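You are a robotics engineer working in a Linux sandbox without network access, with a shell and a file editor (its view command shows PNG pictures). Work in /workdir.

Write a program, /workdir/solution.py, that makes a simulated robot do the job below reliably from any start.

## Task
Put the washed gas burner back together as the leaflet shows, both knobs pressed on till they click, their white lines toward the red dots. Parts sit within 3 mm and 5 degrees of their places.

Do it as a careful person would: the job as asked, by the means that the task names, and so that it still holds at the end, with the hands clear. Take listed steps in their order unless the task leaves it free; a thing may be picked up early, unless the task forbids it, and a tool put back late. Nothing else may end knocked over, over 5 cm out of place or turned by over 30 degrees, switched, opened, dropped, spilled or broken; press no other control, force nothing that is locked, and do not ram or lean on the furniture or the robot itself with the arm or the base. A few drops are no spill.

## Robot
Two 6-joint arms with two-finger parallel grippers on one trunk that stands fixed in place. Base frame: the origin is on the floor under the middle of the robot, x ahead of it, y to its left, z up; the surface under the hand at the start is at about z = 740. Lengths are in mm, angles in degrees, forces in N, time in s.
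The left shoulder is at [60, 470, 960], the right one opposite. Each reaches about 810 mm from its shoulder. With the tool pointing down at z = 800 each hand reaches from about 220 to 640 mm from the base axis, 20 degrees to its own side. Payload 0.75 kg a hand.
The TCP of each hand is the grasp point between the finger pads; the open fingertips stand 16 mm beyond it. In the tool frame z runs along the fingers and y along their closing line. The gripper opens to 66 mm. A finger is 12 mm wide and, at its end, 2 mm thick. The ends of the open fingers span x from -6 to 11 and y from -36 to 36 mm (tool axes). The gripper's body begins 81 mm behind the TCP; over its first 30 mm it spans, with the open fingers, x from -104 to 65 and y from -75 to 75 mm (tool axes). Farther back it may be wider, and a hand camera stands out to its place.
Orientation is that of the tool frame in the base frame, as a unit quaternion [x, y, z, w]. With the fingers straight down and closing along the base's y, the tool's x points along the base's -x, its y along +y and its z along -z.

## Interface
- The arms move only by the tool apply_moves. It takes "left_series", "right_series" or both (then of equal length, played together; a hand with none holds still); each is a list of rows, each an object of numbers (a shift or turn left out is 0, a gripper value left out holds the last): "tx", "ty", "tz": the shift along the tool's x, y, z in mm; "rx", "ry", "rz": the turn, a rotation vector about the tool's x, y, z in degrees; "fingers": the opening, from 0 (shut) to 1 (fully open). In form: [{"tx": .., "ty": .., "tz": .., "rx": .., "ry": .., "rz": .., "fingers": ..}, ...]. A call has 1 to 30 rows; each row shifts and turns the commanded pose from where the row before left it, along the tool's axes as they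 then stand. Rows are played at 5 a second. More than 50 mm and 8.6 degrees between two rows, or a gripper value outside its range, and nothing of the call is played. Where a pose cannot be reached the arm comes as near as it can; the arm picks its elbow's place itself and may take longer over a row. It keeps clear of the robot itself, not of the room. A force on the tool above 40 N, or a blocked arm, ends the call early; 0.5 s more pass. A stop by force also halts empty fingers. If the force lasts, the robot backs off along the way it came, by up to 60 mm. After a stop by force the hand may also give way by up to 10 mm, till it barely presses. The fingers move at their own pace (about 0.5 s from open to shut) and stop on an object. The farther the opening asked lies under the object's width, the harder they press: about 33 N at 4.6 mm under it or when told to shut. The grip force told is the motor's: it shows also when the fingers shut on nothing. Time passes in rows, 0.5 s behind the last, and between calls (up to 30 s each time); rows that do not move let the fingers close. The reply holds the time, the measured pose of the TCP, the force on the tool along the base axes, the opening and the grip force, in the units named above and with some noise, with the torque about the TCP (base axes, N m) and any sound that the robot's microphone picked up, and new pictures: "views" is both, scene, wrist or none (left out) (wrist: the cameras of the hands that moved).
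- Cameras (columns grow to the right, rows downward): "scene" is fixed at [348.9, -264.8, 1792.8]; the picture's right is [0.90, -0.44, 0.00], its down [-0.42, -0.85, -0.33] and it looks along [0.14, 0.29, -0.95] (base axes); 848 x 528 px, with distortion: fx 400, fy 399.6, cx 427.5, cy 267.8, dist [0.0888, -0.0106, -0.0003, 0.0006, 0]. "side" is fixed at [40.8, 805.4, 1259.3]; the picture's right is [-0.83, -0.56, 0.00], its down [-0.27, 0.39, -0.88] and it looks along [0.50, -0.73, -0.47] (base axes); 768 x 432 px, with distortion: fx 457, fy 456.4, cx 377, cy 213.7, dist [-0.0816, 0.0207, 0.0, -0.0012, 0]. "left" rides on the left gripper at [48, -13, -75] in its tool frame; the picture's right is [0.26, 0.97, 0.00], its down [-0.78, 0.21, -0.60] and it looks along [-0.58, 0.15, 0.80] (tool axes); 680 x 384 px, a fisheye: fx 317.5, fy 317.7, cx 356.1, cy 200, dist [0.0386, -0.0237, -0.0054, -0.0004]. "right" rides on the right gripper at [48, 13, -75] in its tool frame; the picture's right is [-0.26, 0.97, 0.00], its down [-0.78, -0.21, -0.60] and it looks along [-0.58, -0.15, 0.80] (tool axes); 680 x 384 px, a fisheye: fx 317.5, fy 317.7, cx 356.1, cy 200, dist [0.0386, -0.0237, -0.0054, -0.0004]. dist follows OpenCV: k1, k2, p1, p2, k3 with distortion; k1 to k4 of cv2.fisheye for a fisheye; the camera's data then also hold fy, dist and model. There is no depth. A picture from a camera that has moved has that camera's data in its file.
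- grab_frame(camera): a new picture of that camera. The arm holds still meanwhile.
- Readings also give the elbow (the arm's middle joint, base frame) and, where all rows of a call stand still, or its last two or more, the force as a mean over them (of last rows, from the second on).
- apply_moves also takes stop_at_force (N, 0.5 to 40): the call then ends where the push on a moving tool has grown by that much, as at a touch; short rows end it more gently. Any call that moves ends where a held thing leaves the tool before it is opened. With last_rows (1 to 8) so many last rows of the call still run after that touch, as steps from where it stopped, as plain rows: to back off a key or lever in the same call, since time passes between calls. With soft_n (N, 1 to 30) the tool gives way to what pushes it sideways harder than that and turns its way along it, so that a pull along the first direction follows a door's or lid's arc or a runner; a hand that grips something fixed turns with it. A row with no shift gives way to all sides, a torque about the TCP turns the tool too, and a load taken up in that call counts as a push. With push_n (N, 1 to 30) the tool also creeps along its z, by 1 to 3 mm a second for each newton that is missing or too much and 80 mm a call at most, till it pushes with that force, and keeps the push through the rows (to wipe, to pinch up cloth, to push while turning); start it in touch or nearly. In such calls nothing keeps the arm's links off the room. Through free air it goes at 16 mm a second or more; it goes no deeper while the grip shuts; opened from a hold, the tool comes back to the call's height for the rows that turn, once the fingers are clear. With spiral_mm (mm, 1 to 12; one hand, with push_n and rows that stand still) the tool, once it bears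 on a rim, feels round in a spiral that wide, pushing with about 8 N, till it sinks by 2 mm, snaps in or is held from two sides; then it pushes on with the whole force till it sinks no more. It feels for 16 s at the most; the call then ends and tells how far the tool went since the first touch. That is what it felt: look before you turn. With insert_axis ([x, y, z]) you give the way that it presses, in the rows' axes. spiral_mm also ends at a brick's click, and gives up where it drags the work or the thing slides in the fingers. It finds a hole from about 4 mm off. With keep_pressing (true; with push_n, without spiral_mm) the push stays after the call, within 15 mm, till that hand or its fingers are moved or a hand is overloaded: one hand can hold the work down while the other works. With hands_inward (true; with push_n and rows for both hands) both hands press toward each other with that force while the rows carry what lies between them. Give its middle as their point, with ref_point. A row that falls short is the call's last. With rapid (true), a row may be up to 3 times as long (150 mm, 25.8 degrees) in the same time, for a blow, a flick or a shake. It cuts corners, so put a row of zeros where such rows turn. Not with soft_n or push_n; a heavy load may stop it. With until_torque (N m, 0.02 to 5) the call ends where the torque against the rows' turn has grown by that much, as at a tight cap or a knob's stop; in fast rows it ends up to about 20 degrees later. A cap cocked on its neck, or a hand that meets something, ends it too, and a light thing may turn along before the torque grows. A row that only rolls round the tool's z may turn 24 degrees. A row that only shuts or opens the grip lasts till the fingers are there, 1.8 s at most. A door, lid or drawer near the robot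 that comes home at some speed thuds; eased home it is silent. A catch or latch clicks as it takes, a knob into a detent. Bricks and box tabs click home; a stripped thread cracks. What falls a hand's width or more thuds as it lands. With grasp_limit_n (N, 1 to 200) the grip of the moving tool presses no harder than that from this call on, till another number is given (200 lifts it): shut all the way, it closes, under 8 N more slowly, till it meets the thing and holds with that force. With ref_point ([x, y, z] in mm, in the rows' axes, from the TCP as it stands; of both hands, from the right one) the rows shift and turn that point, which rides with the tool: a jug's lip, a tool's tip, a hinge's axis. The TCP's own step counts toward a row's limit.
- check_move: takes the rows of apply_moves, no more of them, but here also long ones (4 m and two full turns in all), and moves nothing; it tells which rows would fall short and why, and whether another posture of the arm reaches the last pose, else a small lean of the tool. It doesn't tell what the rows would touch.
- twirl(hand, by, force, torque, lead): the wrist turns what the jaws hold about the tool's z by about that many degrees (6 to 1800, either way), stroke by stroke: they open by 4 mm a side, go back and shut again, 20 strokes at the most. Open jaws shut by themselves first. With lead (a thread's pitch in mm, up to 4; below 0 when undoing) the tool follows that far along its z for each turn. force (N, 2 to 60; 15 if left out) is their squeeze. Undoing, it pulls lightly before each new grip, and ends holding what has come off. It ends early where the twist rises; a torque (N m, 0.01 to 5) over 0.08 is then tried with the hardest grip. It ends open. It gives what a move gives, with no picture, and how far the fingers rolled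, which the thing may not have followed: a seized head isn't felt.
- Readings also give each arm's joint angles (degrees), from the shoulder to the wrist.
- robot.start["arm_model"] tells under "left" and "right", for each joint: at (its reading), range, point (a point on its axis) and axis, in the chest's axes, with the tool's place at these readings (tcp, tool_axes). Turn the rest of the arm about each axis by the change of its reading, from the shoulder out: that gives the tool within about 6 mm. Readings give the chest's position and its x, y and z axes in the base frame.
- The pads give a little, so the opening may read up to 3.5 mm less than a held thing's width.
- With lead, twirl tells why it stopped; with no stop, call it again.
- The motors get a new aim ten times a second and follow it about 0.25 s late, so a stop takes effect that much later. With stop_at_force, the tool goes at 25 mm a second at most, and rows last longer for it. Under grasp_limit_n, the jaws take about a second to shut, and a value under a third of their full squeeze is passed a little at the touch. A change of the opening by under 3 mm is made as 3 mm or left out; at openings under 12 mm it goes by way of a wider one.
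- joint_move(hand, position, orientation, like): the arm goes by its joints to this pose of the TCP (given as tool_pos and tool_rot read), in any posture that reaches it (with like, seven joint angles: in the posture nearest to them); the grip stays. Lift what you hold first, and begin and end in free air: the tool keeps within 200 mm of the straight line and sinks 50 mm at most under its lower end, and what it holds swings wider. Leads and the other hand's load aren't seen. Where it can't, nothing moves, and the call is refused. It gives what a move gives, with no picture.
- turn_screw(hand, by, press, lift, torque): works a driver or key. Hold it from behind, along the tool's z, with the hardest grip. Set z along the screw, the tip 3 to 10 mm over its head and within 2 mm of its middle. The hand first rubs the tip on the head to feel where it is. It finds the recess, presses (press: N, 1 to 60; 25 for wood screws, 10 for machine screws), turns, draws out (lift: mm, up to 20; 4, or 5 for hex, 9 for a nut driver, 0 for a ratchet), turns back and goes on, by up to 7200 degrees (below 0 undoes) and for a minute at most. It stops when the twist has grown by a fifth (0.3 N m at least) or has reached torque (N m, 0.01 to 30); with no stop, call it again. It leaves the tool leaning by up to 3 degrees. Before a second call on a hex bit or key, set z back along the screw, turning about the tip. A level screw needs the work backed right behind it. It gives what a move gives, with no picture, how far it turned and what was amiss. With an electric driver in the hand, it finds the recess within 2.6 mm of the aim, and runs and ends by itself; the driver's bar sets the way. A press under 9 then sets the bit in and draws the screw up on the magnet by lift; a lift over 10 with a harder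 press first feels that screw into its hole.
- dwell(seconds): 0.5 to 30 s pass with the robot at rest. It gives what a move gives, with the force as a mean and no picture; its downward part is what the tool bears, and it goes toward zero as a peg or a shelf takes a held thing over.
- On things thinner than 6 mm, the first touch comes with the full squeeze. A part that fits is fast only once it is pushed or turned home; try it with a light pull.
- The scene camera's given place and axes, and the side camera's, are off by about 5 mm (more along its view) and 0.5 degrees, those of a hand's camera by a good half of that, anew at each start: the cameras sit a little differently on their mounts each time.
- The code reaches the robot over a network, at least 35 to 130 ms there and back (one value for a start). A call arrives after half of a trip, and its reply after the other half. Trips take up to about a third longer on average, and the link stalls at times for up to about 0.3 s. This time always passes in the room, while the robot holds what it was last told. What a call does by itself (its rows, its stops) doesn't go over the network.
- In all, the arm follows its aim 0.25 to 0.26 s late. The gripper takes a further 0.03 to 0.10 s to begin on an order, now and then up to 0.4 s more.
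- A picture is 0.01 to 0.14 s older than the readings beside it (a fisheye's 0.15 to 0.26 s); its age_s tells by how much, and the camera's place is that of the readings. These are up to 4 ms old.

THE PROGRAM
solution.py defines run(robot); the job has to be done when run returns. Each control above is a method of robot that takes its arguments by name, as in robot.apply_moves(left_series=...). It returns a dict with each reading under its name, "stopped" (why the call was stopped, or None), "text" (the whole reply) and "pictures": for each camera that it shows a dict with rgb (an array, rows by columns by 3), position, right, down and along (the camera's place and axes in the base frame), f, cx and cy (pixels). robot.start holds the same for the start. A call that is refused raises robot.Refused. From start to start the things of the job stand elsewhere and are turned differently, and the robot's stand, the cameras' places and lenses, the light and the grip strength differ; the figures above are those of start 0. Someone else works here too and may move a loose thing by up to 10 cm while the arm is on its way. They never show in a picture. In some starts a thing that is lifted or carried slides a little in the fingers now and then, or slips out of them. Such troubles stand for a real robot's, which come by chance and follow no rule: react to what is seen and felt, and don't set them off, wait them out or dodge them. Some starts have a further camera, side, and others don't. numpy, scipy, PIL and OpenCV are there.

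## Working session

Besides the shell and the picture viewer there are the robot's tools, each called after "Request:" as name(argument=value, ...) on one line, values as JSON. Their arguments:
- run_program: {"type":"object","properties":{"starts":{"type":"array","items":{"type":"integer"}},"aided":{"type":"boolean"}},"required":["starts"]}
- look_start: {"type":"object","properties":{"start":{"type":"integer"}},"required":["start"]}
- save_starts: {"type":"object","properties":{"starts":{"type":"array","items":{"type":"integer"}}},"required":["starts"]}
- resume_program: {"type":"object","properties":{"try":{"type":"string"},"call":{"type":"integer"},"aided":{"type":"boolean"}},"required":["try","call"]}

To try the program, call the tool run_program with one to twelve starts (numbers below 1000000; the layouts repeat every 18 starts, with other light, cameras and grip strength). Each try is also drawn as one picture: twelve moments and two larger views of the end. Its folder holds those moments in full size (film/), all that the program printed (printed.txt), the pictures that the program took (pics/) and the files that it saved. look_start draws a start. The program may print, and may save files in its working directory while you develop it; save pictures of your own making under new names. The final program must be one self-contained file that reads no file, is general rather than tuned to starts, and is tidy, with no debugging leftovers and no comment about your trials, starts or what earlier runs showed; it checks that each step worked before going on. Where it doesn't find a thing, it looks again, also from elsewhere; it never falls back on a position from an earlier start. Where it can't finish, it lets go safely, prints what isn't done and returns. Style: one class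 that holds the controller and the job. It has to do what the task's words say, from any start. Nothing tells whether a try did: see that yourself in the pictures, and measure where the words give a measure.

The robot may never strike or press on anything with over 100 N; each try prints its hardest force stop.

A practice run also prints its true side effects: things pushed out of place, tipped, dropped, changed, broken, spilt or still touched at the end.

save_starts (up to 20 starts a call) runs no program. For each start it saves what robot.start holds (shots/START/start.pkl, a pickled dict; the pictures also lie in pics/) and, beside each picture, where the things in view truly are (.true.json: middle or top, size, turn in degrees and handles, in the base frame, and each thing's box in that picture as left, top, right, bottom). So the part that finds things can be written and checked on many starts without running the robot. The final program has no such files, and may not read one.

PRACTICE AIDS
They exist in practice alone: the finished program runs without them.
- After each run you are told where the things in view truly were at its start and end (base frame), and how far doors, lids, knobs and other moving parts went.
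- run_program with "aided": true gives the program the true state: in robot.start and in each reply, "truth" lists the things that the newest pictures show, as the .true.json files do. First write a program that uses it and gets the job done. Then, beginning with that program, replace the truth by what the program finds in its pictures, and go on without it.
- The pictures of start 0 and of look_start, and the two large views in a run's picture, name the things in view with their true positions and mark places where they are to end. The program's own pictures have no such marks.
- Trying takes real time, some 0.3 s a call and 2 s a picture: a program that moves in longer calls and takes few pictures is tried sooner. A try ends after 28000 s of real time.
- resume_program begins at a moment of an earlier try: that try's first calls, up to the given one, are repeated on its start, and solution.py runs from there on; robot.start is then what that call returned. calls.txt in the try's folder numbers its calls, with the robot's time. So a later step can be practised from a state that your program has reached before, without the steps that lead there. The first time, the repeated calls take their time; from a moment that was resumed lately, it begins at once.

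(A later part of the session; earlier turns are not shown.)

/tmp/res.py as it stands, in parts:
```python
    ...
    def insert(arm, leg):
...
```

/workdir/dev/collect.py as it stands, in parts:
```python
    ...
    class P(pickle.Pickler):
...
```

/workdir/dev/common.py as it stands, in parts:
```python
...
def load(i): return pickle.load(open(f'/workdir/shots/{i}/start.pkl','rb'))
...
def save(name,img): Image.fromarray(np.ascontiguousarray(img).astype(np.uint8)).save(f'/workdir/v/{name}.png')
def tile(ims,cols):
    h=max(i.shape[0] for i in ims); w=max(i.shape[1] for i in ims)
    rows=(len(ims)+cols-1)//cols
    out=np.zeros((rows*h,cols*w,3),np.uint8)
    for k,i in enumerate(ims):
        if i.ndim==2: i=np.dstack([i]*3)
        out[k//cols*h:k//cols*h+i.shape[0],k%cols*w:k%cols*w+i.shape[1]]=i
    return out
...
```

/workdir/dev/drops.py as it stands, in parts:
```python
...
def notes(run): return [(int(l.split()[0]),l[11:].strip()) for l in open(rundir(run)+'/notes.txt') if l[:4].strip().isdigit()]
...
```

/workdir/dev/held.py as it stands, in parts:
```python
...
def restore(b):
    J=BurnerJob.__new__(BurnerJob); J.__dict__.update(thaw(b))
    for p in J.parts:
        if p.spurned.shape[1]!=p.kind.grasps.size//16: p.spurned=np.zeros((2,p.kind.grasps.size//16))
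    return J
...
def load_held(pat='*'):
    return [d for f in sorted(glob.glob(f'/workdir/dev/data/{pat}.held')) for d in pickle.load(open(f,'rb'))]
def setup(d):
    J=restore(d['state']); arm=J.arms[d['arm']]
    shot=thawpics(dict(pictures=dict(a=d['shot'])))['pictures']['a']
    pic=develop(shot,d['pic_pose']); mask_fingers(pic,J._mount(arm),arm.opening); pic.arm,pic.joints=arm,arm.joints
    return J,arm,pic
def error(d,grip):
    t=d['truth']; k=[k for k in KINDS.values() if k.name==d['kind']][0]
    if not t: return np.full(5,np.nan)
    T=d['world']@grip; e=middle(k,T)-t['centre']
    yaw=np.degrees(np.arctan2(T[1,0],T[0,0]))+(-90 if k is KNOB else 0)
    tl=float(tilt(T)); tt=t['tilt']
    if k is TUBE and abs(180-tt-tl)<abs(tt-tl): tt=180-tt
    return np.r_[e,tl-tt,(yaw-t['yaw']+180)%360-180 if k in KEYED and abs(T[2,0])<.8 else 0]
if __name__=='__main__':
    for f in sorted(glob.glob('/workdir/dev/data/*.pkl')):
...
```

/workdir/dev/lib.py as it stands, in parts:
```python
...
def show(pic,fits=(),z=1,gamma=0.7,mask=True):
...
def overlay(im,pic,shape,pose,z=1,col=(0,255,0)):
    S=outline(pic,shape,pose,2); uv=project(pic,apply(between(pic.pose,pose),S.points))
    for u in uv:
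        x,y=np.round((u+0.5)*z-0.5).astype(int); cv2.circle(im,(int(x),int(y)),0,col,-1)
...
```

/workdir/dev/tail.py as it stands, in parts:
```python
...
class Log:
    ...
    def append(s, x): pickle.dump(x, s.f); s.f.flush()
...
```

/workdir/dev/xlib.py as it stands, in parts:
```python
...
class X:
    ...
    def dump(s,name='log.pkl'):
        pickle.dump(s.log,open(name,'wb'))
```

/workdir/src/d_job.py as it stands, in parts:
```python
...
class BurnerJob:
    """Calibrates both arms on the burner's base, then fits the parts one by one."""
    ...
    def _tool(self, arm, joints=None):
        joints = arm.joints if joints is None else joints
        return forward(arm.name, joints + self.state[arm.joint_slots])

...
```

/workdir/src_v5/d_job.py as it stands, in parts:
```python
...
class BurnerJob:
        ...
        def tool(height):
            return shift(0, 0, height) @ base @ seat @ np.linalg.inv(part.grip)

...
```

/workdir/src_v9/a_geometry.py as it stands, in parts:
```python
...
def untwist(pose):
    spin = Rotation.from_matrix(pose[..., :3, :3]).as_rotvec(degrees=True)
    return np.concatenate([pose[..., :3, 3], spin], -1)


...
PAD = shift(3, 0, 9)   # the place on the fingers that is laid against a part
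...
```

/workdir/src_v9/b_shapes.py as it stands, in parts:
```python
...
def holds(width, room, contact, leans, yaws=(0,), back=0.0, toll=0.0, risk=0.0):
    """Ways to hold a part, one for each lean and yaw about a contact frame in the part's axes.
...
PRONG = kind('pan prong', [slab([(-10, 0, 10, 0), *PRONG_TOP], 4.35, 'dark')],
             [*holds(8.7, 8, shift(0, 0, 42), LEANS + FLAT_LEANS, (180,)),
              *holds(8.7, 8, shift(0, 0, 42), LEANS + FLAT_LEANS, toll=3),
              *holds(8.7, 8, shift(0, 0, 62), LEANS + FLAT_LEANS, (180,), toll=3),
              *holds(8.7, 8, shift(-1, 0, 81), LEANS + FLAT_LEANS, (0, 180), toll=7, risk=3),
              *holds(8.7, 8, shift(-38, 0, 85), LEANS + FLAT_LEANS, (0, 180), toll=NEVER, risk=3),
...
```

```bash
cd /workdir/dev; cat > t_held.py <<'E'
"""t_held.py VARIANT [kinds] : chains _measure_held over the recorded pictures; writes /tmp/held_VARIANT_k.pkl"""
from held import *
import multiprocessing as mp
def chains(run,kinds):
    out=[]; open_={}
    for d in pickle.load(open(run,'rb')):
        if kinds and d['kind'].split()[-1] not in kinds: continue
        J=restore(d['state']); p=J.arms[d['arm']].held; c=open_.get(d['arm'])
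        if c and c[-1]['kind']==d['kind'] and np.allclose(c[-1]['after'],p.grip): c.append(d)
        else: open_[d['arm']]=[d]; out.append(open_[d['arm']])
    return out
def work(a):
    run,kinds,variant=a; res=[]
    for c in chains(run,kinds):
        prev=None
        for k,d in enumerate(c[:5]):
            J,arm,pic=setup(d); p=arm.held; K=p.kind
            rows=[i for i,h in enumerate(K.holds) if np.allclose(h.tool,p.hold.tool,atol=1e-3)]
            if not rows: break
            p.hold=K.holds[rows[0]]; p.grasp=rows[0]*len(K.spins)+p.grasp%len(K.spins)
            if prev: p.grip,p.grasp,p.cov=prev
            p.fresh=prev is None
            before=p.grip; notes=[]; lib.say=lambda *a: notes.append(a)
            if variant=='old': p.grip=d['after']
            else: MEASURE(J,arm,pic)
            prev=p.grip,p.grasp,p.cov
            res.append(dict(run=d['run'],n=d['n'],k=k,kind=d['kind'],arm=d['arm'],grasp=p.grasp,before=before,grip=p.grip,err=error(d,p.grip),err0=error(d,before),notes=notes,near=np.linalg.norm((J._tool(arm)-J.base)[:2,3])<190 and J._tool(arm)[2,3]<960))
    return res
MEASURE=BurnerJob._measure_held
def run(variant,kinds=(),measure=None):
    global MEASURE
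    if measure: MEASURE=measure
    cv2.setNumThreads(1)
    with mp.Pool(2) as P: R=sum(P.map(work,[(f,kinds,variant) for f in sorted(glob.glob('/workdir/dev/data/*.held'))],1),[])
    pickle.dump(R,open(f'/tmp/held_{variant}.pkl','wb')); return R
def offsets():
    R=pickle.load(open('/tmp/held_old.pkl','rb')); off={}
    for key in {(r['run'],r['arm'],r['near']) for r in R}:
        E=np.array([r['err'][:3] for r in R if (r['run'],r['arm'],r['near'])==key]); off[key]=np.nanmedian(E,0)
    return off
def report(R,verbose=True):
    off=offsets()
    for kind in sorted({r['kind'] for r in R}):
        S=[r for r in R if r['kind']==kind and np.isfinite(r['err'][0])]
        E=np.array([r['err']-np.r_[off[r['run'],r['arm'],r['near']],0,0] for r in S]); near=np.array([r['near'] for r in S])
        bad=(np.hypot(E[:,0],E[:,1])>np.where(near,3.2,6))|(np.abs(E[:,2])>np.where(near,3.5,6))|(np.abs(E[:,3])>4)|(np.abs(E[:,4])>3.2)
        print(kind,len(S),'near',near.sum(),'rms near',np.sqrt((E[near]**2).mean(0)),'all',np.sqrt((E**2).mean(0)),'bad',bad.sum(),'near',(bad&near).sum())
        if verbose:
            for r,e in zip(np.array(S)[bad],E[bad]):
                mv=untwist(np.linalg.inv(PAD)@r['grip']@np.linalg.inv(r['before'])@PAD)
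                print('   ',r['run'][-3:],r['n'],r['k'],r['grasp'],'N' if r['near'] else ' ',e.round(1),'moved',mv.round(1),[np.round(x,2).tolist() for x in r['notes'][-1][1:4]] if r['notes'] else '')
if __name__=='__main__':
    report(run(sys.argv[1],sys.argv[2:]))
E
time python t_held.py old | cut -c1-170
```

```text
burner cap 51 near 36 rms near [1.05 1.23 0.86 1.62 0.  ] all [1.02 1.23 0.9  1.55 0.  ] bad 2 near 2
    180 443 1 251 N [-1.9 -2.7  2.4  5.8  0. ] moved [ 1.8  0.3 -0.3  0.4 -7.6 -0.5] 
    180 459 4 251 N [-2.4 -2.4  0.3  0.9  0. ] moved [-0.1  0.   0.1  0.  -0.1 -0. ] 
burner crown 43 near 26 rms near [0.83 0.54 0.78 0.9  0.  ] all [0.9  0.65 0.69 0.77 0.  ] bad 0 near 0
burner head 40 near 26 rms near [0.41 0.61 1.01 0.5  0.  ] all [0.45 0.71 1.02 0.56 0.  ] bad 0 near 0
drip bowl 42 near 28 rms near [0.5  0.77 0.66 0.53 0.  ] all [0.62 0.96 0.81 0.52 0.  ] bad 0 near 0
flame ring 43 near 26 rms near [0.44 0.48 0.61 0.49 0.  ] all [1.08 0.96 0.71 0.49 0.  ] bad 0 near 0
knob 139 near 77 rms near [1.04 1.44 1.96 4.79 1.69] all [ 1.08  1.28  1.65  3.96 23.54] bad 37 near 17
    rt1 1039 0 317   [-1.2 -0.8 -0.4  0.6 78.7] moved [-0.3  0.1  0.6 -0.   0.1 -0. ] 
    rt1 1042 1 317   [  1.   -0.8  -0.7  -0.1 119.6] moved [-0.1 -0.1  0.8 -0.  -0.4 -0.1] 
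    rt1 1063 0 120   [ 0.2  0.  -1.2  2.4 10.8] moved [ -2.4  -0.8   0.2  18.8  -1.1 119.5] 
    t10 886 0 569   [  1.3  -0.4  -0.9  -0.8 -55.8] moved [-0.1  0.   0.2  0.  -0.5  0. ] 
    t10 889 1 569   [ -0.7   0.7  -1.7   0.6 -84.8] moved [ 0.  -0.2 -0.   0.1 -0.1  0.1] 
    t10 910 0 119   [ 3.1 -0.1 -4.7 -2.5 98.9] moved [   2.6    0.5    2.7    8.2   -5.2 -121.8] 
    t13 953 1 112 N [-0.9 -4.6 -3.8 11.1 -0. ] moved [ -1.8   0.6   3.1  -1.2 -12.2   0.1] 
    t13 955 2 112 N [ -0.6  -3.   -3.  -10.3  -5.2] moved [ 0.5  0.1  0.9 -0.7 -0.7  2.6] 
    t13 967 3 112 N [ -0.5  -2.7  -3.6 -11.3  -5.5] moved [ 0.  -0.   0.3 -0.1 -0.5 -0. ] 
    t13 969 4 112 N [ -1.   -3.5  -4.  -12.9  -5.6] moved [ 0.1 -0.1  0.2 -0.1 -0.4 -0. ] 
    t14 988 0 506   [  -0.2    2.2   -0.5    0.5 -115.3] moved [ 0.2  0.5  0.3  0.   0.1 -0. ] 
    t14 991 1 506   [ 3.7 -3.9 -1.3  0.8 43.2] moved [-0.   0.   0.2  0.1  0.  -0.1] 
    t14 1014 2 506   [ 3.3 -3.9 -2.   0.1 31.7] moved [-0.1  0.1  0.1  0.1 -0.1 -0.1] 
    t14 1034 0 42   [-2.3 -0.3 -0.6 -1.8 31.8] moved [ 1.8 -0.8  0.4  0.5  1.  -0.2] 
    180 989 2 114 N [ 0.8 -1.8 -3.8 10.6 -3.3] moved [ -2.2   0.9   3.3  -1.8 -11.3   1.7] 
    180 991 3 114 N [  0.6  -1.3  -4.5 -12.5  -2.8] moved [ 0.   0.1  0.4 -0.1 -0.5 -0. ] 
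    180 993 4 114   [-0.2 -1.5  0.5 -4.3 -1.9] moved [ 1.4 -1.2 -3.9  1.4  8.3 -4.3] 
    182 703 0 188   [ 0.  -0.8 -0.3 -0.  -3.7] moved [-1.8  0.1 -0.2  1.3  0.6  2.8] 
    182 810 0 474   [  0.1   0.2  -0.3   1.7 -86.4] moved [-1.9 -0.  -0.7 -0.   0.3 -0.1] 
    182 813 1 474   [  -1.1   -0.5   -0.7    1.3 -105.9] moved [-0.  -0.   0.1 -0.   0.1 -0. ] 
    182 835 0 84   [ 2.8 -1.6  0.3 -2.2 14.8] moved [  0.5   0.9   2.3   6.4  -2.1 -41.1] 
    182 839 1 84   [ 0.1  1.  -0.8 -4.6 -0.6] moved [ 0.  -0.1  0.1 -0.2 -0.2 -0.1] 
    184 1301 0 117   [ 0.6 -0.3  0.6  4.6 -0.4] moved [ 0.1  0.   2.8 -0.1 -4.5 -0.8] 
    184 1304 1 117 N [-1.   1.3  1.9 -4.7 -0.1] moved [ 0.3 -0.1  0.5 -0.3 -0.1  0.2] 
    184 1327 2 117 N [ 1.  -0.5 -2.5 -7.3  1.6] moved [ 1.7  0.1 -2.6  0.4  1.1 -1.1] 
    184 1338 3 117 N [ 1.3  0.5 -3.1 -7.5  1.5] moved [ 0.1 -0.  -0.1  0.1 -0.3  0.3] 
    184 1439 1 119 N [ 2.1  0.7 -2.2  4.6 -0.9] moved [-1.  -0.2  5.2  0.3 -5.8  0.9] 
    184 1455 2 119 N [ 2.5  1.  -2.7  5.6 -1.6] moved [-0.3  0.4  0.7 -0.1 -4.6  0.2] 
    185 1436 1 164 N [ 0.8 -0.8 -0.9 -0.8 -3.6] moved [-0.1  0.   0.3  1.5  0.1  4.1] 
    187 838 1 117 N [ 1.9 -1.5 -2.6 13.   0.7] moved [ -0.4   0.7   7.2  -0.8 -14.1   1. ] 
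    187 841 2 117   [-0.1 -0.7 -0.  -5.5  1.7] moved [ 0.7 -0.8 -2.9  0.5  9.5 -1.4] 
    187 868 1 117 N [ 2.4 -1.3 -2.4 12.6  1.6] moved [ -0.7   0.6   6.2  -1.  -13.7  -0.9] 
    187 871 2 117   [ 0.2 -0.1 -0.2 -5.3  2.8] moved [ 0.8 -0.8 -3.   0.4  9.5 -0.3] 
    189 881 1 118 N [ 3.6 -0.8 -4.2  9.8  0.8] moved [ -2.2   0.5   5.2  -1.3 -10.8  -3.5] 
    192 730 1 113 N [ 0.2 -3.  -4.1 12.3 -3.2] moved [ -2.3   1.1   3.4  -1.9 -12.2   2.5] 
    192 732 2 113 N [  0.6  -1.1  -3.5 -10.7  -1.6] moved [ 0.6 -0.2  4.6 -0.4 -2.4 -0. ] 
    192 734 3 113   [  2.3   0.5  -2.  -14.6  -1.8] moved [ 0.1  0.   0.3 -0.1 -0.3 -0. ] 
mixer tube 94 near 55 rms near [0.64 0.63 1.04 1.53 0.  ] all [0.79 1.15 1.06 1.24 0.  ] bad 2 near 2
    185 217 1 558 N [-0.1  0.5 -0.2  4.4  0. ] moved [-0.5 -0.1 -0.3  0.   4.7 -0. ] 
    185 236 3 558 N [-0.2  1.   0.3 -4.6  0. ] moved [ 0.1  0.  -0.1  0.  -0.1 -0. ] 
pan prong 280 near 116 rms near [1.5  1.09 1.82 1.69 1.48] all [1.72 1.77 2.27 1.44 1.43] bad 37 near 26
    rt1 766 4 46 N [-2.3 -2.1  0.   5.2 -0. ] moved [-0.4  0.  -1.9 -0.5  8.5  0.2] 
    180 686 1 154 N [ 3.3  0.2  0.9  3.3 -1.1] moved [-0.9 -0.3 -0.8 -1.1  4.   0.6] 
    182 541 1 168 N [ 0.   0.   4.8 -0.2 -0.8] moved [-0.6  0.   0.6 -0.1  1.   0.7] 
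    182 556 2 168 N [-0.   0.6  4.4  0.2 -0.7] moved [ 0.2 -0.   0.6 -0.1  0.5 -0.1] 
    184 591 1 117   [-2.1  4.1 -1.8  2.2 -4.1] moved [ 0.3  0.2  0.2  0.2 -0.8  0.1] 
    184 645 0 153   [-6.   3.3  9.4 -1.3  0.1] moved [ 0.9 -0.7  0.2 -0.2 -0.4 -0.5] 
    184 648 1 153 N [-4.4  2.4  0.4 -2.2  1.2] moved [ 0.1  0.6 -0.5  0.1  0.1  0.1] 
    184 657 2 153 N [-5.   2.2  0.  -1.4  0.9] moved [-0.   0.4  0.1 -0.1 -0.1  0. ] 
    184 666 3 153 N [-4.1  1.9  0.2 -1.4  1. ] moved [-0.   0.1  0.1 -0.2  0.  -0.1] 
    184 677 4 153 N [-4.   2.  -0.8 -1.7  0.8] moved [-0.1  0.   0.3  0.  -0.1 -0. ] 
    184 955 1 174 N [ 0.4 -2.2  0.1 -0.3 -3.9] moved [-0.4 -1.  -2.1 -0.7 -1.7  0.5] 
    184 965 2 174 N [ 0.9 -2.2 -0.1 -3.2 -4.3] moved [ 0.  -0.2 -0.6 -0.1 -0.1  0. ] 
    184 975 3 174 N [ 0.9 -1.4 -0.2 -2.6 -4. ] moved [ 0.  -0.1 -0.3 -0.1 -0.1  0. ] 
    184 986 4 174 N [ 1.4 -1.7 -0.3 -2.8 -4.2] moved [ 0.1 -0.1 -0.2 -0.1  0.1 -0. ] 
    184 1211 0 147   [  6.8   3.2   7.7  -5.2 -10.3] moved [-2.1 -0.5 -1.1  0.5 -7.3  1.1] 
    184 1248 0 4   [-3.3  6.3  4.7 -1.8  0. ] moved [ 4.1 -0.7  0.8 -0.6 -1.2 -0.7] 
    184 1251 1 4 N [-0.6  0.6  4.3 -1.6  0.2] moved [ 0.  -0.1 -0.2  0.1  0.2  0.3] 
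    184 1268 3 4 N [-1.   0.5  3.8 -0.6  0.3] moved [ 0.1 -0.  -0.  -0.1 -0.3 -0. ] 
    184 1281 4 4 N [-0.4  0.7  4.  -2.7 -0.6] moved [ 0.1  0.   0.1 -0.2  0.4  0.1] 
    185 606 0 5   [ -1.6  -1.9 -11.   -0.7   1.3] moved [ 1.6  0.3 11.1  0.2 -0.3 -2.1] 
    185 690 1 8 N [ 3.5 -0.  -1.4  3.1 -4.7] moved [ 0.2 -0.7 -0.4  2.5  2.6  3.9] 
    185 700 2 8 N [ 3.5 -0.5 -1.4 -2.2 -5.1] moved [ 0.1  0.1  0.   0.3 -0.4  0.3] 
    185 711 3 8 N [ 3.4 -0.9 -0.4 -1.3 -5. ] moved [ 0.2  0.1 -0.1  0.2 -0.2 -0.1] 
    185 722 4 8 N [ 2.3 -1.  -0.9 -1.8 -5. ] moved [ 0.2  0.1 -0.1  0.1 -0.1  0. ] 
    185 1060 1 147   [-9.5 -5.8 10.4  1.7  3.1] moved [-14.8   2.5  -6.1   0.1   2.4   0.2] 
    185 1090 0 168   [ 0.8 -8.9  2.1 -2.  -1.1] moved [-0.4  0.4 -0.3  0.6  1.   0.6] 
    185 1093 1 168 N [-0.4 -1.9  4.3 -1.7 -0.9] moved [-2.2  1.1  9.3  1.1  0.9  0.2] 
    185 1111 3 168 N [-0.3 -2.1  3.6 -3.5 -1.8] moved [-0.   0.2  0.   0.1 -0.1 -0. ] 
    185 1122 4 168 N [-1.  -2.5  4.  -3.5 -1. ] moved [-0.1  0.  -0.1  0.2 -0.3 -0. ] 
    185 1387 1 45 N [-2.2  1.4  4.9  0.2 -0.2] moved [-0.4  0.2 -0.5  0.7  2.8 -0.2] 
    185 1394 2 45 N [-2.3  2.2  4.4  0.2  0.1] moved [ 0.1 -0.1  0.2 -0.3 -0.2 -0.1] 
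    185 1401 3 45 N [-2.9  2.   4.4 -0.5  0.3] moved [ 0.1 -0.   0.3 -0.4 -0.4 -0.1] 
    185 1413 4 45 N [-2.1  0.5  4.6 -1.4 -0.2] moved [ 0. -0.  0. -0. -0. -0.] 
    187 396 0 155   [ 0.2  1.4 11.3  0.6 -2.9] moved [ 3.5  0.2  2.8  1.1  4.1 -0.6] 
    192 594 1 232   [-3.  -2.7  5.8 -5.4  2.5] moved [-0.4  0.6  0.6 -0.3 -6.6 -1. ] 
    197 606 0 168   [-2.9 -7.9 -0.3 -1.3 -1.4] moved [-0.4  0.3  1.2  0.2 -0.4  0. ] 
    197 648 1 133   [-2.8 -6.2 -1.8  2.4  3.6] moved [-0.1  0.2  0.1  0.1  0.1  0.1] 
real	0m23.297s
user	0m37.357s
sys	0m0.724s
```

```bash
cd /workdir/dev; cat > hv.py <<'E'
"""hv.py VARIANT run:n ... : before (yellow) / after (green) of held measurements"""
import sys
from held import *
R=pickle.load(open(f'/tmp/held_{sys.argv[1]}.pkl','rb')); ims=[]; cache={}
for a in sys.argv[2:]:
    r,n=a.split(':'); n=int(n)
    x=[x for x in R if x['run'].endswith(r) and x['n']==n][0]
    if x['run'] not in cache: cache={x['run']:load_held(x['run'])}
    d=[d for d in cache[x['run']] if d['n']==n][0]
    J,arm,pic=setup(d); p=arm.held; tool=J._tool(arm)
    im=show(pic,[],2); overlay(im,pic,p.kind.shape,tool@x['before'],2,(255,255,0)); overlay(im,pic,p.kind.shape,tool@x['grip'],2,(0,255,0))
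    im=(im[0:700,380:1080] if p.kind is PRONG else im[60:560,460:960]).copy(); im=cv2.resize(im,(660,660)); cv2.putText(im,f'{r}:{n}',(4,14),0,0.5,(255,255,255),1); ims.append(im)
save('f',tile(ims,3))
E
python hv.py old 187:838 189:881 192:730 180:989 t13:953 184:1301
```

```text
(no output)
```

View /workdir/v/f.png

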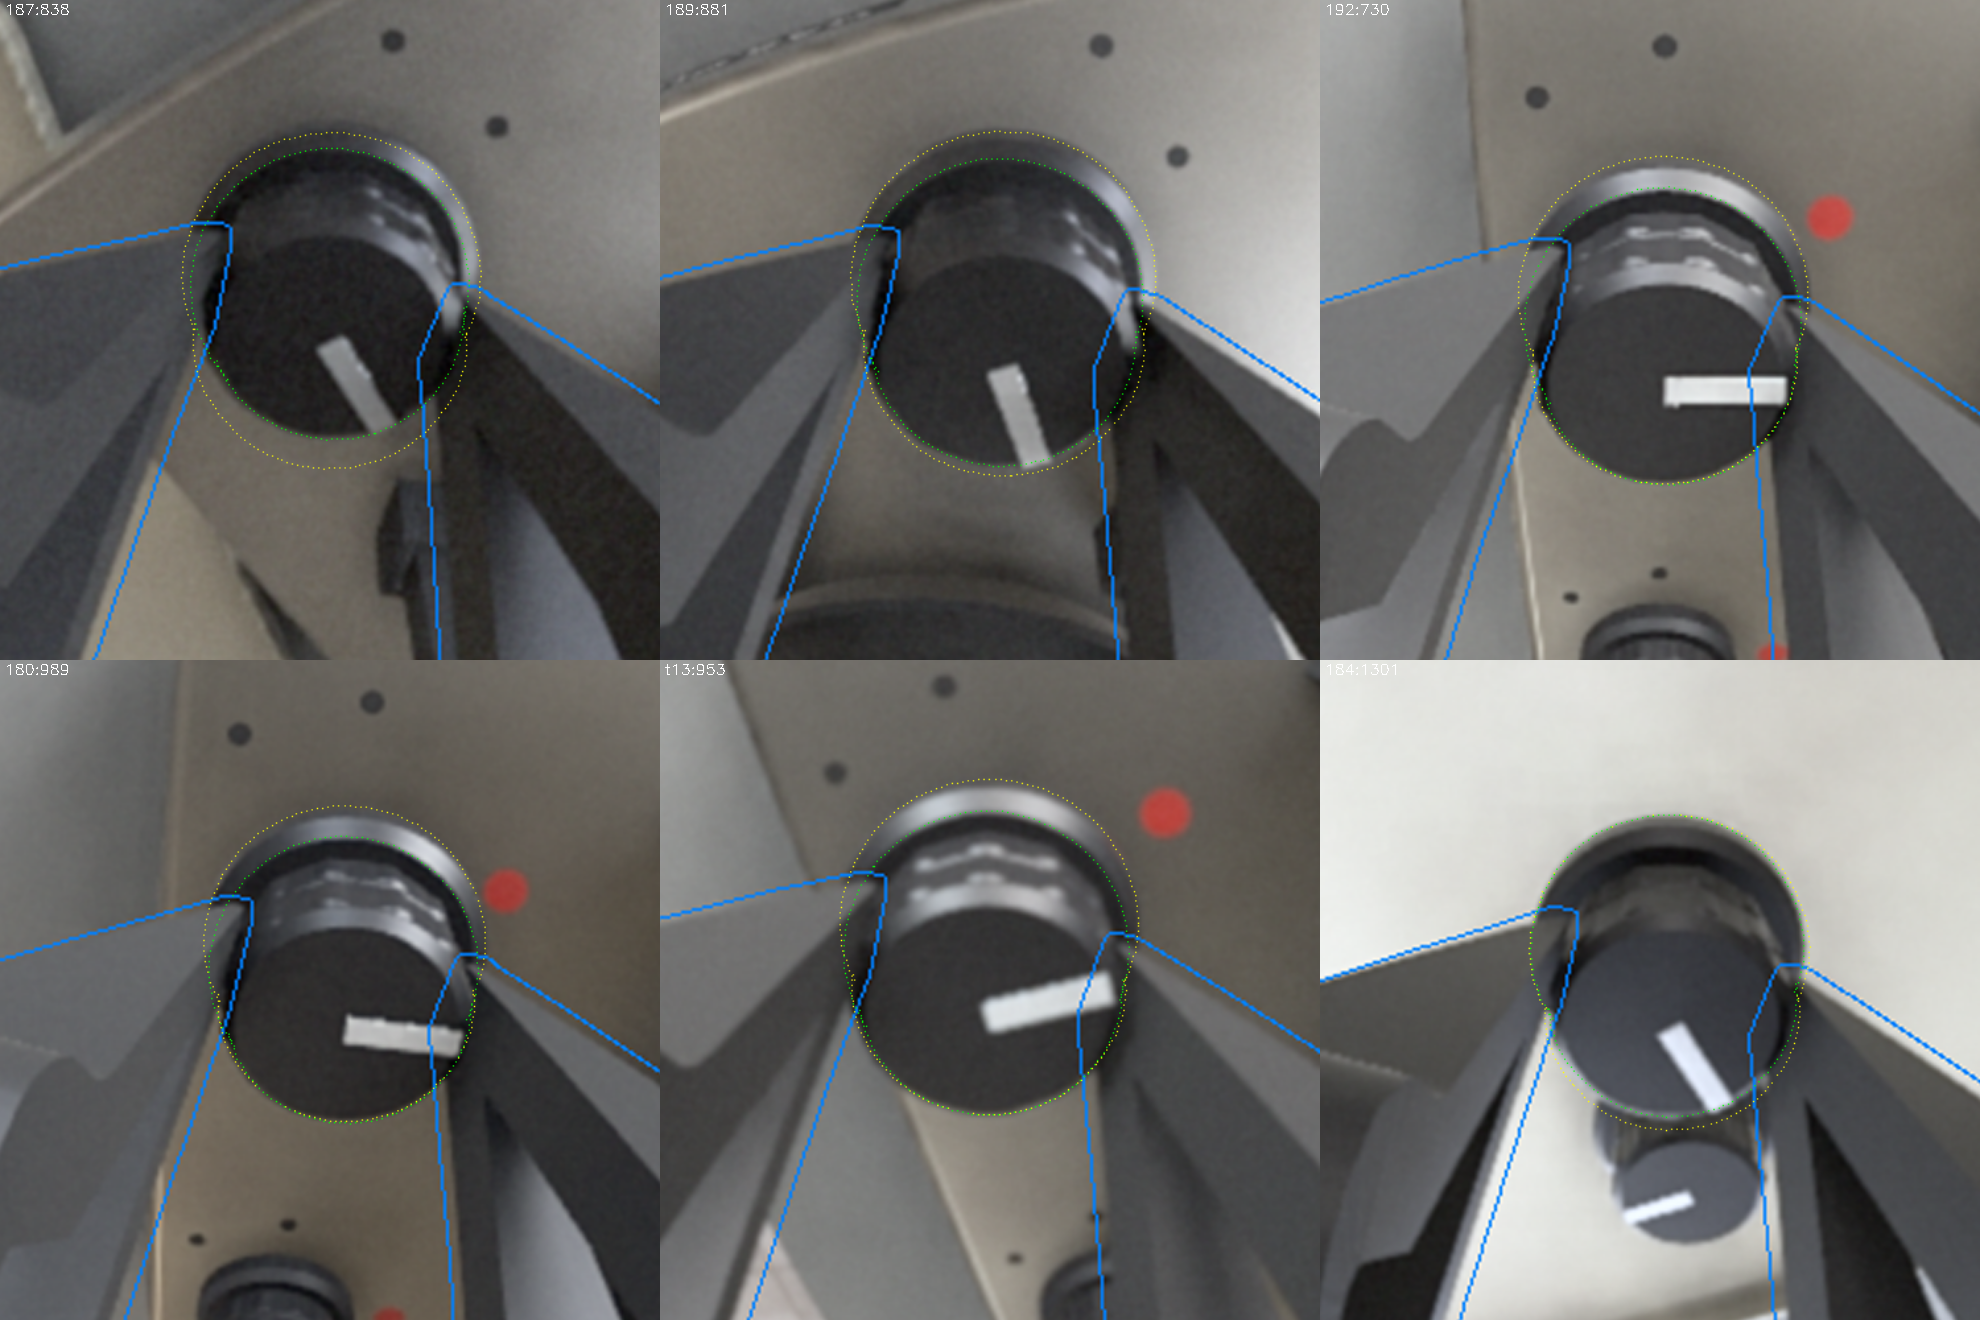

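```bash
cd /workdir/dev; cat > /tmp/h3.py <<'E'
import sys; sys.path.insert(0,'/workdir/dev')
from t_held import *
R=pickle.load(open('/tmp/held_old.pkl','rb')); off=offsets()
for r in sorted(R,key=lambda r:r['kind']):
    mv=untwist(np.linalg.inv(PAD)@r['grip']@np.linalg.inv(r['before'])@PAD)
    o=np.r_[off[r['run'],r['arm'],r['near']],0,0]
    if np.abs(mv[[0,2]]).max()>3 or abs(mv[4])>3.5:
        print(r['kind'][-5:],r['run'][-3:],r['n'],r['k'],r['grasp'],'N' if r['near'] else ' ','mv',mv.round(1),'e0',(r['err0']-o).round(1),'e',(r['err']-o).round(1))
E
python /tmp/h3.py
```

```text
r cap 180 443 1 251 N mv [ 1.8  0.3 -0.3  0.4 -7.6 -0.5] e0 [-1.1 -2.3  3.7 -1.8  0. ] e [-1.9 -2.7  2.4  5.8  0. ]
r cap 180 445 2 251 N mv [ 1.8  0.1  2.5 -0.6  8.8  0.7] e0 [ -1.4  -1.1   2.8 -10.    0. ] e [-1.9 -1.3  0.2 -1.2  0. ]
r cap 187 318 1 257 N mv [ 3.   0.2  0.9 -0.2 -4.1  0.2] e0 [ 0.4 -0.2  2.4 -2.6  0. ] e [-0.4 -0.8 -0.4  1.   0. ]
crown t13 400 0 148   mv [11.8  1.9 31.  -0.   0.6  0. ] e0 [ 1.7 -0.9 33.7  0.4  0. ] e [ 0.1 -0.4  0.5  0.7  0. ]
 bowl rt1 103 0 27   mv [ 3.4  0.2 -1.   0.7 -1.1  0.6] e0 [ 2.6  2.1 -1.1 -0.7  0. ] e [-0.2  0.1  0.5  0.4  0. ]
 bowl t10 92 0 47   mv [ 3.5  0.7 -1.5  0.7 -0.9  0.5] e0 [ 3.  -3.7 -1.6 -0.4  0. ] e [ 0.1 -1.4  0.4  0.3  0. ]
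 bowl t10 113 0 119   mv [-6.2 -0.1 -0.6 -0.6  0.9  0.5] e0 [ 5.7 -3.6 -0.7 -0.5  0. ] e [-0.2 -1.7  0.6 -0.3  0. ]
 bowl t10 131 2 119 N mv [1.1 0.2 6.8 1.5 1.9 1. ] e0 [-3.4 -2.  10.  -1.6  0. ] e [-0.1 -1.   2.1  0.3  0. ]
 bowl t13 83 0 46   mv [-3.2  0.6 -0.5  0.5  0.1 -0. ] e0 [-3.9  1.2 -1.9 -0.9  0. ] e [-0.7  0.3 -1.2 -0.6  0. ]
 bowl t14 84 0 47   mv [ 4.8  0.9 -1.6  0.5 -0.9  0.5] e0 [ 4.4 -1.6  0.  -0.6  0. ] e [ 0.2  1.2  1.7 -0.2  0. ]
 bowl 182 88 0 99   mv [ 4.5  0.1 -0.2 -1.  -1.2 -0.7] e0 [-4.1 -3.8 -1.4 -0.9  0. ] e [-0.8 -0.7  0.  -0.4  0. ]
 bowl 184 81 0 26   mv [ 3.6  0.4 -0.4  0.8 -0.8  0.4] e0 [ 3.7 -1.3 -1.9 -0.5  0. ] e [ 0.4 -2.6 -0.7 -0.2  0. ]
 bowl 185 91 0 104   mv [-3.6  0.8  0.  -0.6 -0.1 -0.1] e0 [-0.5  2.  -2.7  0.2  0. ] e [ 2.  -0.8 -1.6 -0.4  0. ]
 bowl 187 83 0 47   mv [ 4.4  0.1 -0.9  0.9 -0.9  0.5] e0 [ 3.9 -1.5 -2.5 -0.4  0. ] e [-0.3  0.1 -0.6  0.4  0. ]
 bowl 192 90 0 47   mv [ 5.2 -0.1 -1.5  0.8 -1.1  0.6] e0 [ 6.  -3.3  0.  -1.3  0. ] e [ 1.2 -1.3  2.4 -0.1  0. ]
knob rt1 1223 2 42 N mv [ -7.1   0.1 -11.   -8.1  -3.5  12.5] e0 [-0.7 12.5 -3.3  3.  15.1] e [-0.3 -0.   1.4  0.4  0.2]
knob t10 910 0 119   mv [   2.6    0.5    2.7    8.2   -5.2 -121.8] e0 [  5.9  -1.1  -5.7  -1.7 -82.4] e [ 3.1 -0.1 -4.7 -2.5 98.9]
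knob t10 913 1 119 N mv [-0.8  0.3  3.7  2.2 -0.6 -8.1] e0 [ 0.2  2.2  4.5 -2.8 -9.6] e [-0.3  2.2  0.7 -2.  -1.3]
knob t10 974 2 118 N mv [ 0.4 -0.  -1.4 -0.4  3.6  0.1] e0 [ 2.2  1.  -2.   0.8 -1.8] e [ 1.7  1.4 -0.7  2.8 -1.8]
knob t13 953 1 112 N mv [ -1.8   0.6   3.1  -1.2 -12.2   0.1] e0 [-0.1 -1.7 -0.9 -0.7  0.5] e [-0.9 -4.6 -3.8 11.1 -0. ]
knob 180 989 2 114 N mv [ -2.2   0.9   3.3  -1.8 -11.3   1.7] e0 [ 0.2  1.6 -0.5 -0.8 -1.7] e [ 0.8 -1.8 -3.8 10.6 -3.3]
knob 180 993 4 114   mv [ 1.4 -1.2 -3.9  1.4  8.3 -4.3] e0 [  1.9  -0.6  -3.6 -12.7  -6. ] e [-0.2 -1.5  0.5 -4.3 -1.9]
knob 184 1301 0 117   mv [ 0.1  0.   2.8 -0.1 -4.5 -0.8] e0 [ 0.5 -0.5  3.4  0.5 -1.2] e [ 0.6 -0.3  0.6  4.6 -0.4]
knob 184 1358 4 117 N mv [-0.5  1.4  0.1 -1.2 -7.6 -0.1] e0 [ 1.  -0.7 -3.  -4.4  1. ] e [ 3.  -0.6 -3.4  3.2  1.3]
knob 184 1398 1 117 N mv [ 0.1 -0.2  3.9 -1.2 -2.3 -0.5] e0 [-0.7  0.9  4.8 -0.8 -0.1] e [-0.7  0.8  0.9  1.6  0.4]
knob 184 1439 1 119 N mv [-1.  -0.2  5.2  0.3 -5.8  0.9] e0 [ 0.8  1.4  2.9 -0.7 -0.2] e [ 2.1  0.7 -2.2  4.6 -0.9]
knob 184 1455 2 119 N mv [-0.3  0.4  0.7 -0.1 -4.6  0.2] e0 [ 1.4  0.8 -2.1  1.  -1.4] e [ 2.5  1.  -2.7  5.6 -1.6]
knob 187 838 1 117 N mv [ -0.4   0.7   7.2  -0.8 -14.1   1. ] e0 [ 0.3 -1.1  4.3 -0.8  0.7] e [ 1.9 -1.5 -2.6 13.   0.7]
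knob 187 841 2 117   mv [ 0.7 -0.8 -2.9  0.5  9.5 -1.4] e0 [  0.5   1.3  -3.3 -14.7   0. ] e [-0.1 -0.7 -0.  -5.5  1.7]
knob 187 868 1 117 N mv [ -0.7   0.6   6.2  -1.  -13.7  -0.9] e0 [ 0.6 -0.7  3.5 -0.9 -0.1] e [ 2.4 -1.3 -2.4 12.6  1.6]
knob 187 871 2 117   mv [ 0.8 -0.8 -3.   0.4  9.5 -0.3] e0 [  1.    2.   -3.5 -14.8   2.1] e [ 0.2 -0.1 -0.2 -5.3  2.8]
knob 189 881 1 118 N mv [ -2.2   0.5   5.2  -1.3 -10.8  -3.5] e0 [ 0.5  0.   0.9 -0.9 -3.2] e [ 3.6 -0.8 -4.2  9.8  0.8]
knob 189 884 2 118   mv [ 2.1 -0.8 -4.1  0.6  8.2  0.1] e0 [  0.8   2.9  -4.7 -11.6   1.7] e [-0.1  0.3 -0.3 -4.   1.7]
knob 192 730 1 113 N mv [ -2.3   1.1   3.4  -1.9 -12.2   2.5] e0 [ 0.   0.4 -1.1  0.1 -0.6] e [ 0.2 -3.  -4.1 12.3 -3.2]
knob 192 732 2 113 N mv [ 0.6 -0.2  4.6 -0.4 -2.4 -0. ] e0 [  0.7  -2.4   0.7 -12.7  -1.6] e [  0.6  -1.1  -3.5 -10.7  -1.6]
 tube 185 217 1 558 N mv [-0.5 -0.1 -0.3  0.   4.7 -0. ] e0 [ 0.1  0.1 -0.6  0.3  0. ] e [-0.1  0.5 -0.2  4.4  0. ]
prong rt1 766 4 46 N mv [-0.4  0.  -1.9 -0.5  8.5  0.2] e0 [-0.3 -0.5  1.3 -2.6  0.1] e [-2.3 -2.1  0.   5.2 -0. ]
prong rt1 841 0 159   mv [ 1.8  1.2 -3.  -0.6 -2.8 -2.1] e0 [ 1.1  2.   1.3 -0.9  1.2] e [-2.1  2.1  3.8 -0.6  3.2]
prong rt1 918 0 147   mv [-1.9  0.1 -2.  -0.4  5.8 -1. ] e0 [ 0.5 -1.4  0.1 -3.1  0. ] e [ 1.1  0.4 -0.9  2.4  0. ]
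prong t10 781 0 147   mv [-3.8  0.5 -2.6 -0.   0.9  0.1] e0 [-0.9  2.6 -2.  -1.3  0. ] e [-1.1  1.7  1.8 -0.4  0. ]
prong t10 811 0 153   mv [ 0.6  2.   4.5 -0.7 -1.5 -2. ] e0 [-0.5 -1.5  3.3  0.7  0. ] e [ 1.9  0.  -0.6 -0.2  0. ]
prong t13 808 0 147   mv [-3.5  0.3 -2.1  0.1  1.7  0.4] e0 [ 3.1 -0.6 -0.5 -2.   0. ] e [ 2.8 -1.3  2.2 -0.2  0. ]
prong t13 810 1 147   mv [-0.3 -0.2  0.1 -0.2  3.8 -0.3] e0 [ 2.8 -1.9  3.5 -2.9  0. ] e [ 1.7 -2.   1.1  0.6  0. ]
prong t13 838 0 153   mv [-0.5  2.9  4.   0.  -1.5 -1.7] e0 [-3.  -2.4  2.1  0.2  0. ] e [-1.9 -0.6 -2.4 -0.   0. ]
prong t14 548 4 154 N mv [-1.4 -0.2 -0.9 -1.2  5.   0.8] e0 [ 1.1  0.5 -0.  -0.1 -0.2] e [1.8 0.6 2.1 3.5 0.1]
prong t14 855 1 5 N mv [ 0.9  0.  -0.3 -0.6 -3.6  0.4] e0 [ 0.3 -1.3  0.3  0.3  0.4] e [-0.7 -0.5  1.8  3.4  0.2]
prong 180 686 1 154 N mv [-0.9 -0.3 -0.8 -1.1  4.   0.6] e0 [ 2.6  0.2 -0.8 -0.9 -1.5] e [ 3.3  0.2  0.9  3.3 -1.1]
prong 182 656 1 170 N mv [ 5.4 -0.1  4.9  0.2  1.   0.1] e0 [ 0.1  0.2  8.2  0.3 -1.1] e [ 0.3 -0.1  0.9  1.3 -1.3]
prong 183 398 0 168   mv [-4.9 -0.1 -0.1  0.2  3.9 -0.4] e0 [-0.4  0.3 -0.6 -0.4 -1.1] e [-4.9  0.6 -3.6  1.5 -0.6]
prong 184 1211 0 147   mv [-2.1 -0.5 -1.1  0.5 -7.3  1.1] e0 [ 0.3  3.2  3.4 -1.2 -1. ] e [  6.8   3.2   7.7  -5.2 -10.3]
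prong 184 1213 1 147   mv [ 0.2  0.3  0.2 -0.5  6.8 -0.6] e0 [ 2.   5.4  5.3 -7.3  0. ] e [ 2.6  3.3  0.4 -0.7  0. ]
prong 184 1248 0 4   mv [ 4.1 -0.7  0.8 -0.6 -1.2 -0.7] e0 [-2.   6.4  0.7 -0.5  0. ] e [-3.3  6.3  4.7 -1.8  0. ]
prong 185 606 0 5   mv [ 1.6  0.3 11.1  0.2 -0.3 -2.1] e0 [-0.3 -1.6  0.  -0.4 -0.8] e [ -1.6  -1.9 -11.   -0.7   1.3]
prong 185 1060 1 147   mv [-14.8   2.5  -6.1   0.1   2.4   0.2] e0 [-0.1 -2.   0.  -0.1 -0.1] e [-9.5 -5.8 10.4  1.7  3.1]
prong 185 1093 1 168 N mv [-2.2  1.1  9.3  1.1  0.9  0.2] e0 [-2.1  1.5 12.7 -2.7 -1.4] e [-0.4 -1.9  4.3 -1.7 -0.9]
prong 185 1213 0 127   mv [-0.1  0.2 -2.7 -0.1 -3.8  0.8] e0 [ 0.4  0.6  4.7  0.9 -0.8] e [ 0.2  2.8  4.3 -2.8  0.9]
prong 187 396 0 155   mv [ 3.5  0.2  2.8  1.1  4.1 -0.6] e0 [-0.3  1.4 16.2 -2.5 -2.5] e [ 0.2  1.4 11.3  0.6 -2.9]
prong 187 660 0 145   mv [ 3.7  0.2  1.1 -0.3 -1.9  0.1] e0 [-1.2 -3.   4.2  0.5 -0.5] e [ 0.2 -3.   0.6 -0.3  0.6]
prong 192 594 1 232   mv [-0.4  0.6  0.6 -0.3 -6.6 -1. ] e0 [-0.9 -2.   2.1  0.9  1.6] e [-3.  -2.7  5.8 -5.4  2.5]
prong 197 707 0 6   mv [ 7.2  0.3 -0.3  0.2 -3.2 -0.2] e0 [ 1.5 -2.4 -9.7  0.4  0. ] e [ 1.7 -5.5 -3.2 -2.8  0. ]
```

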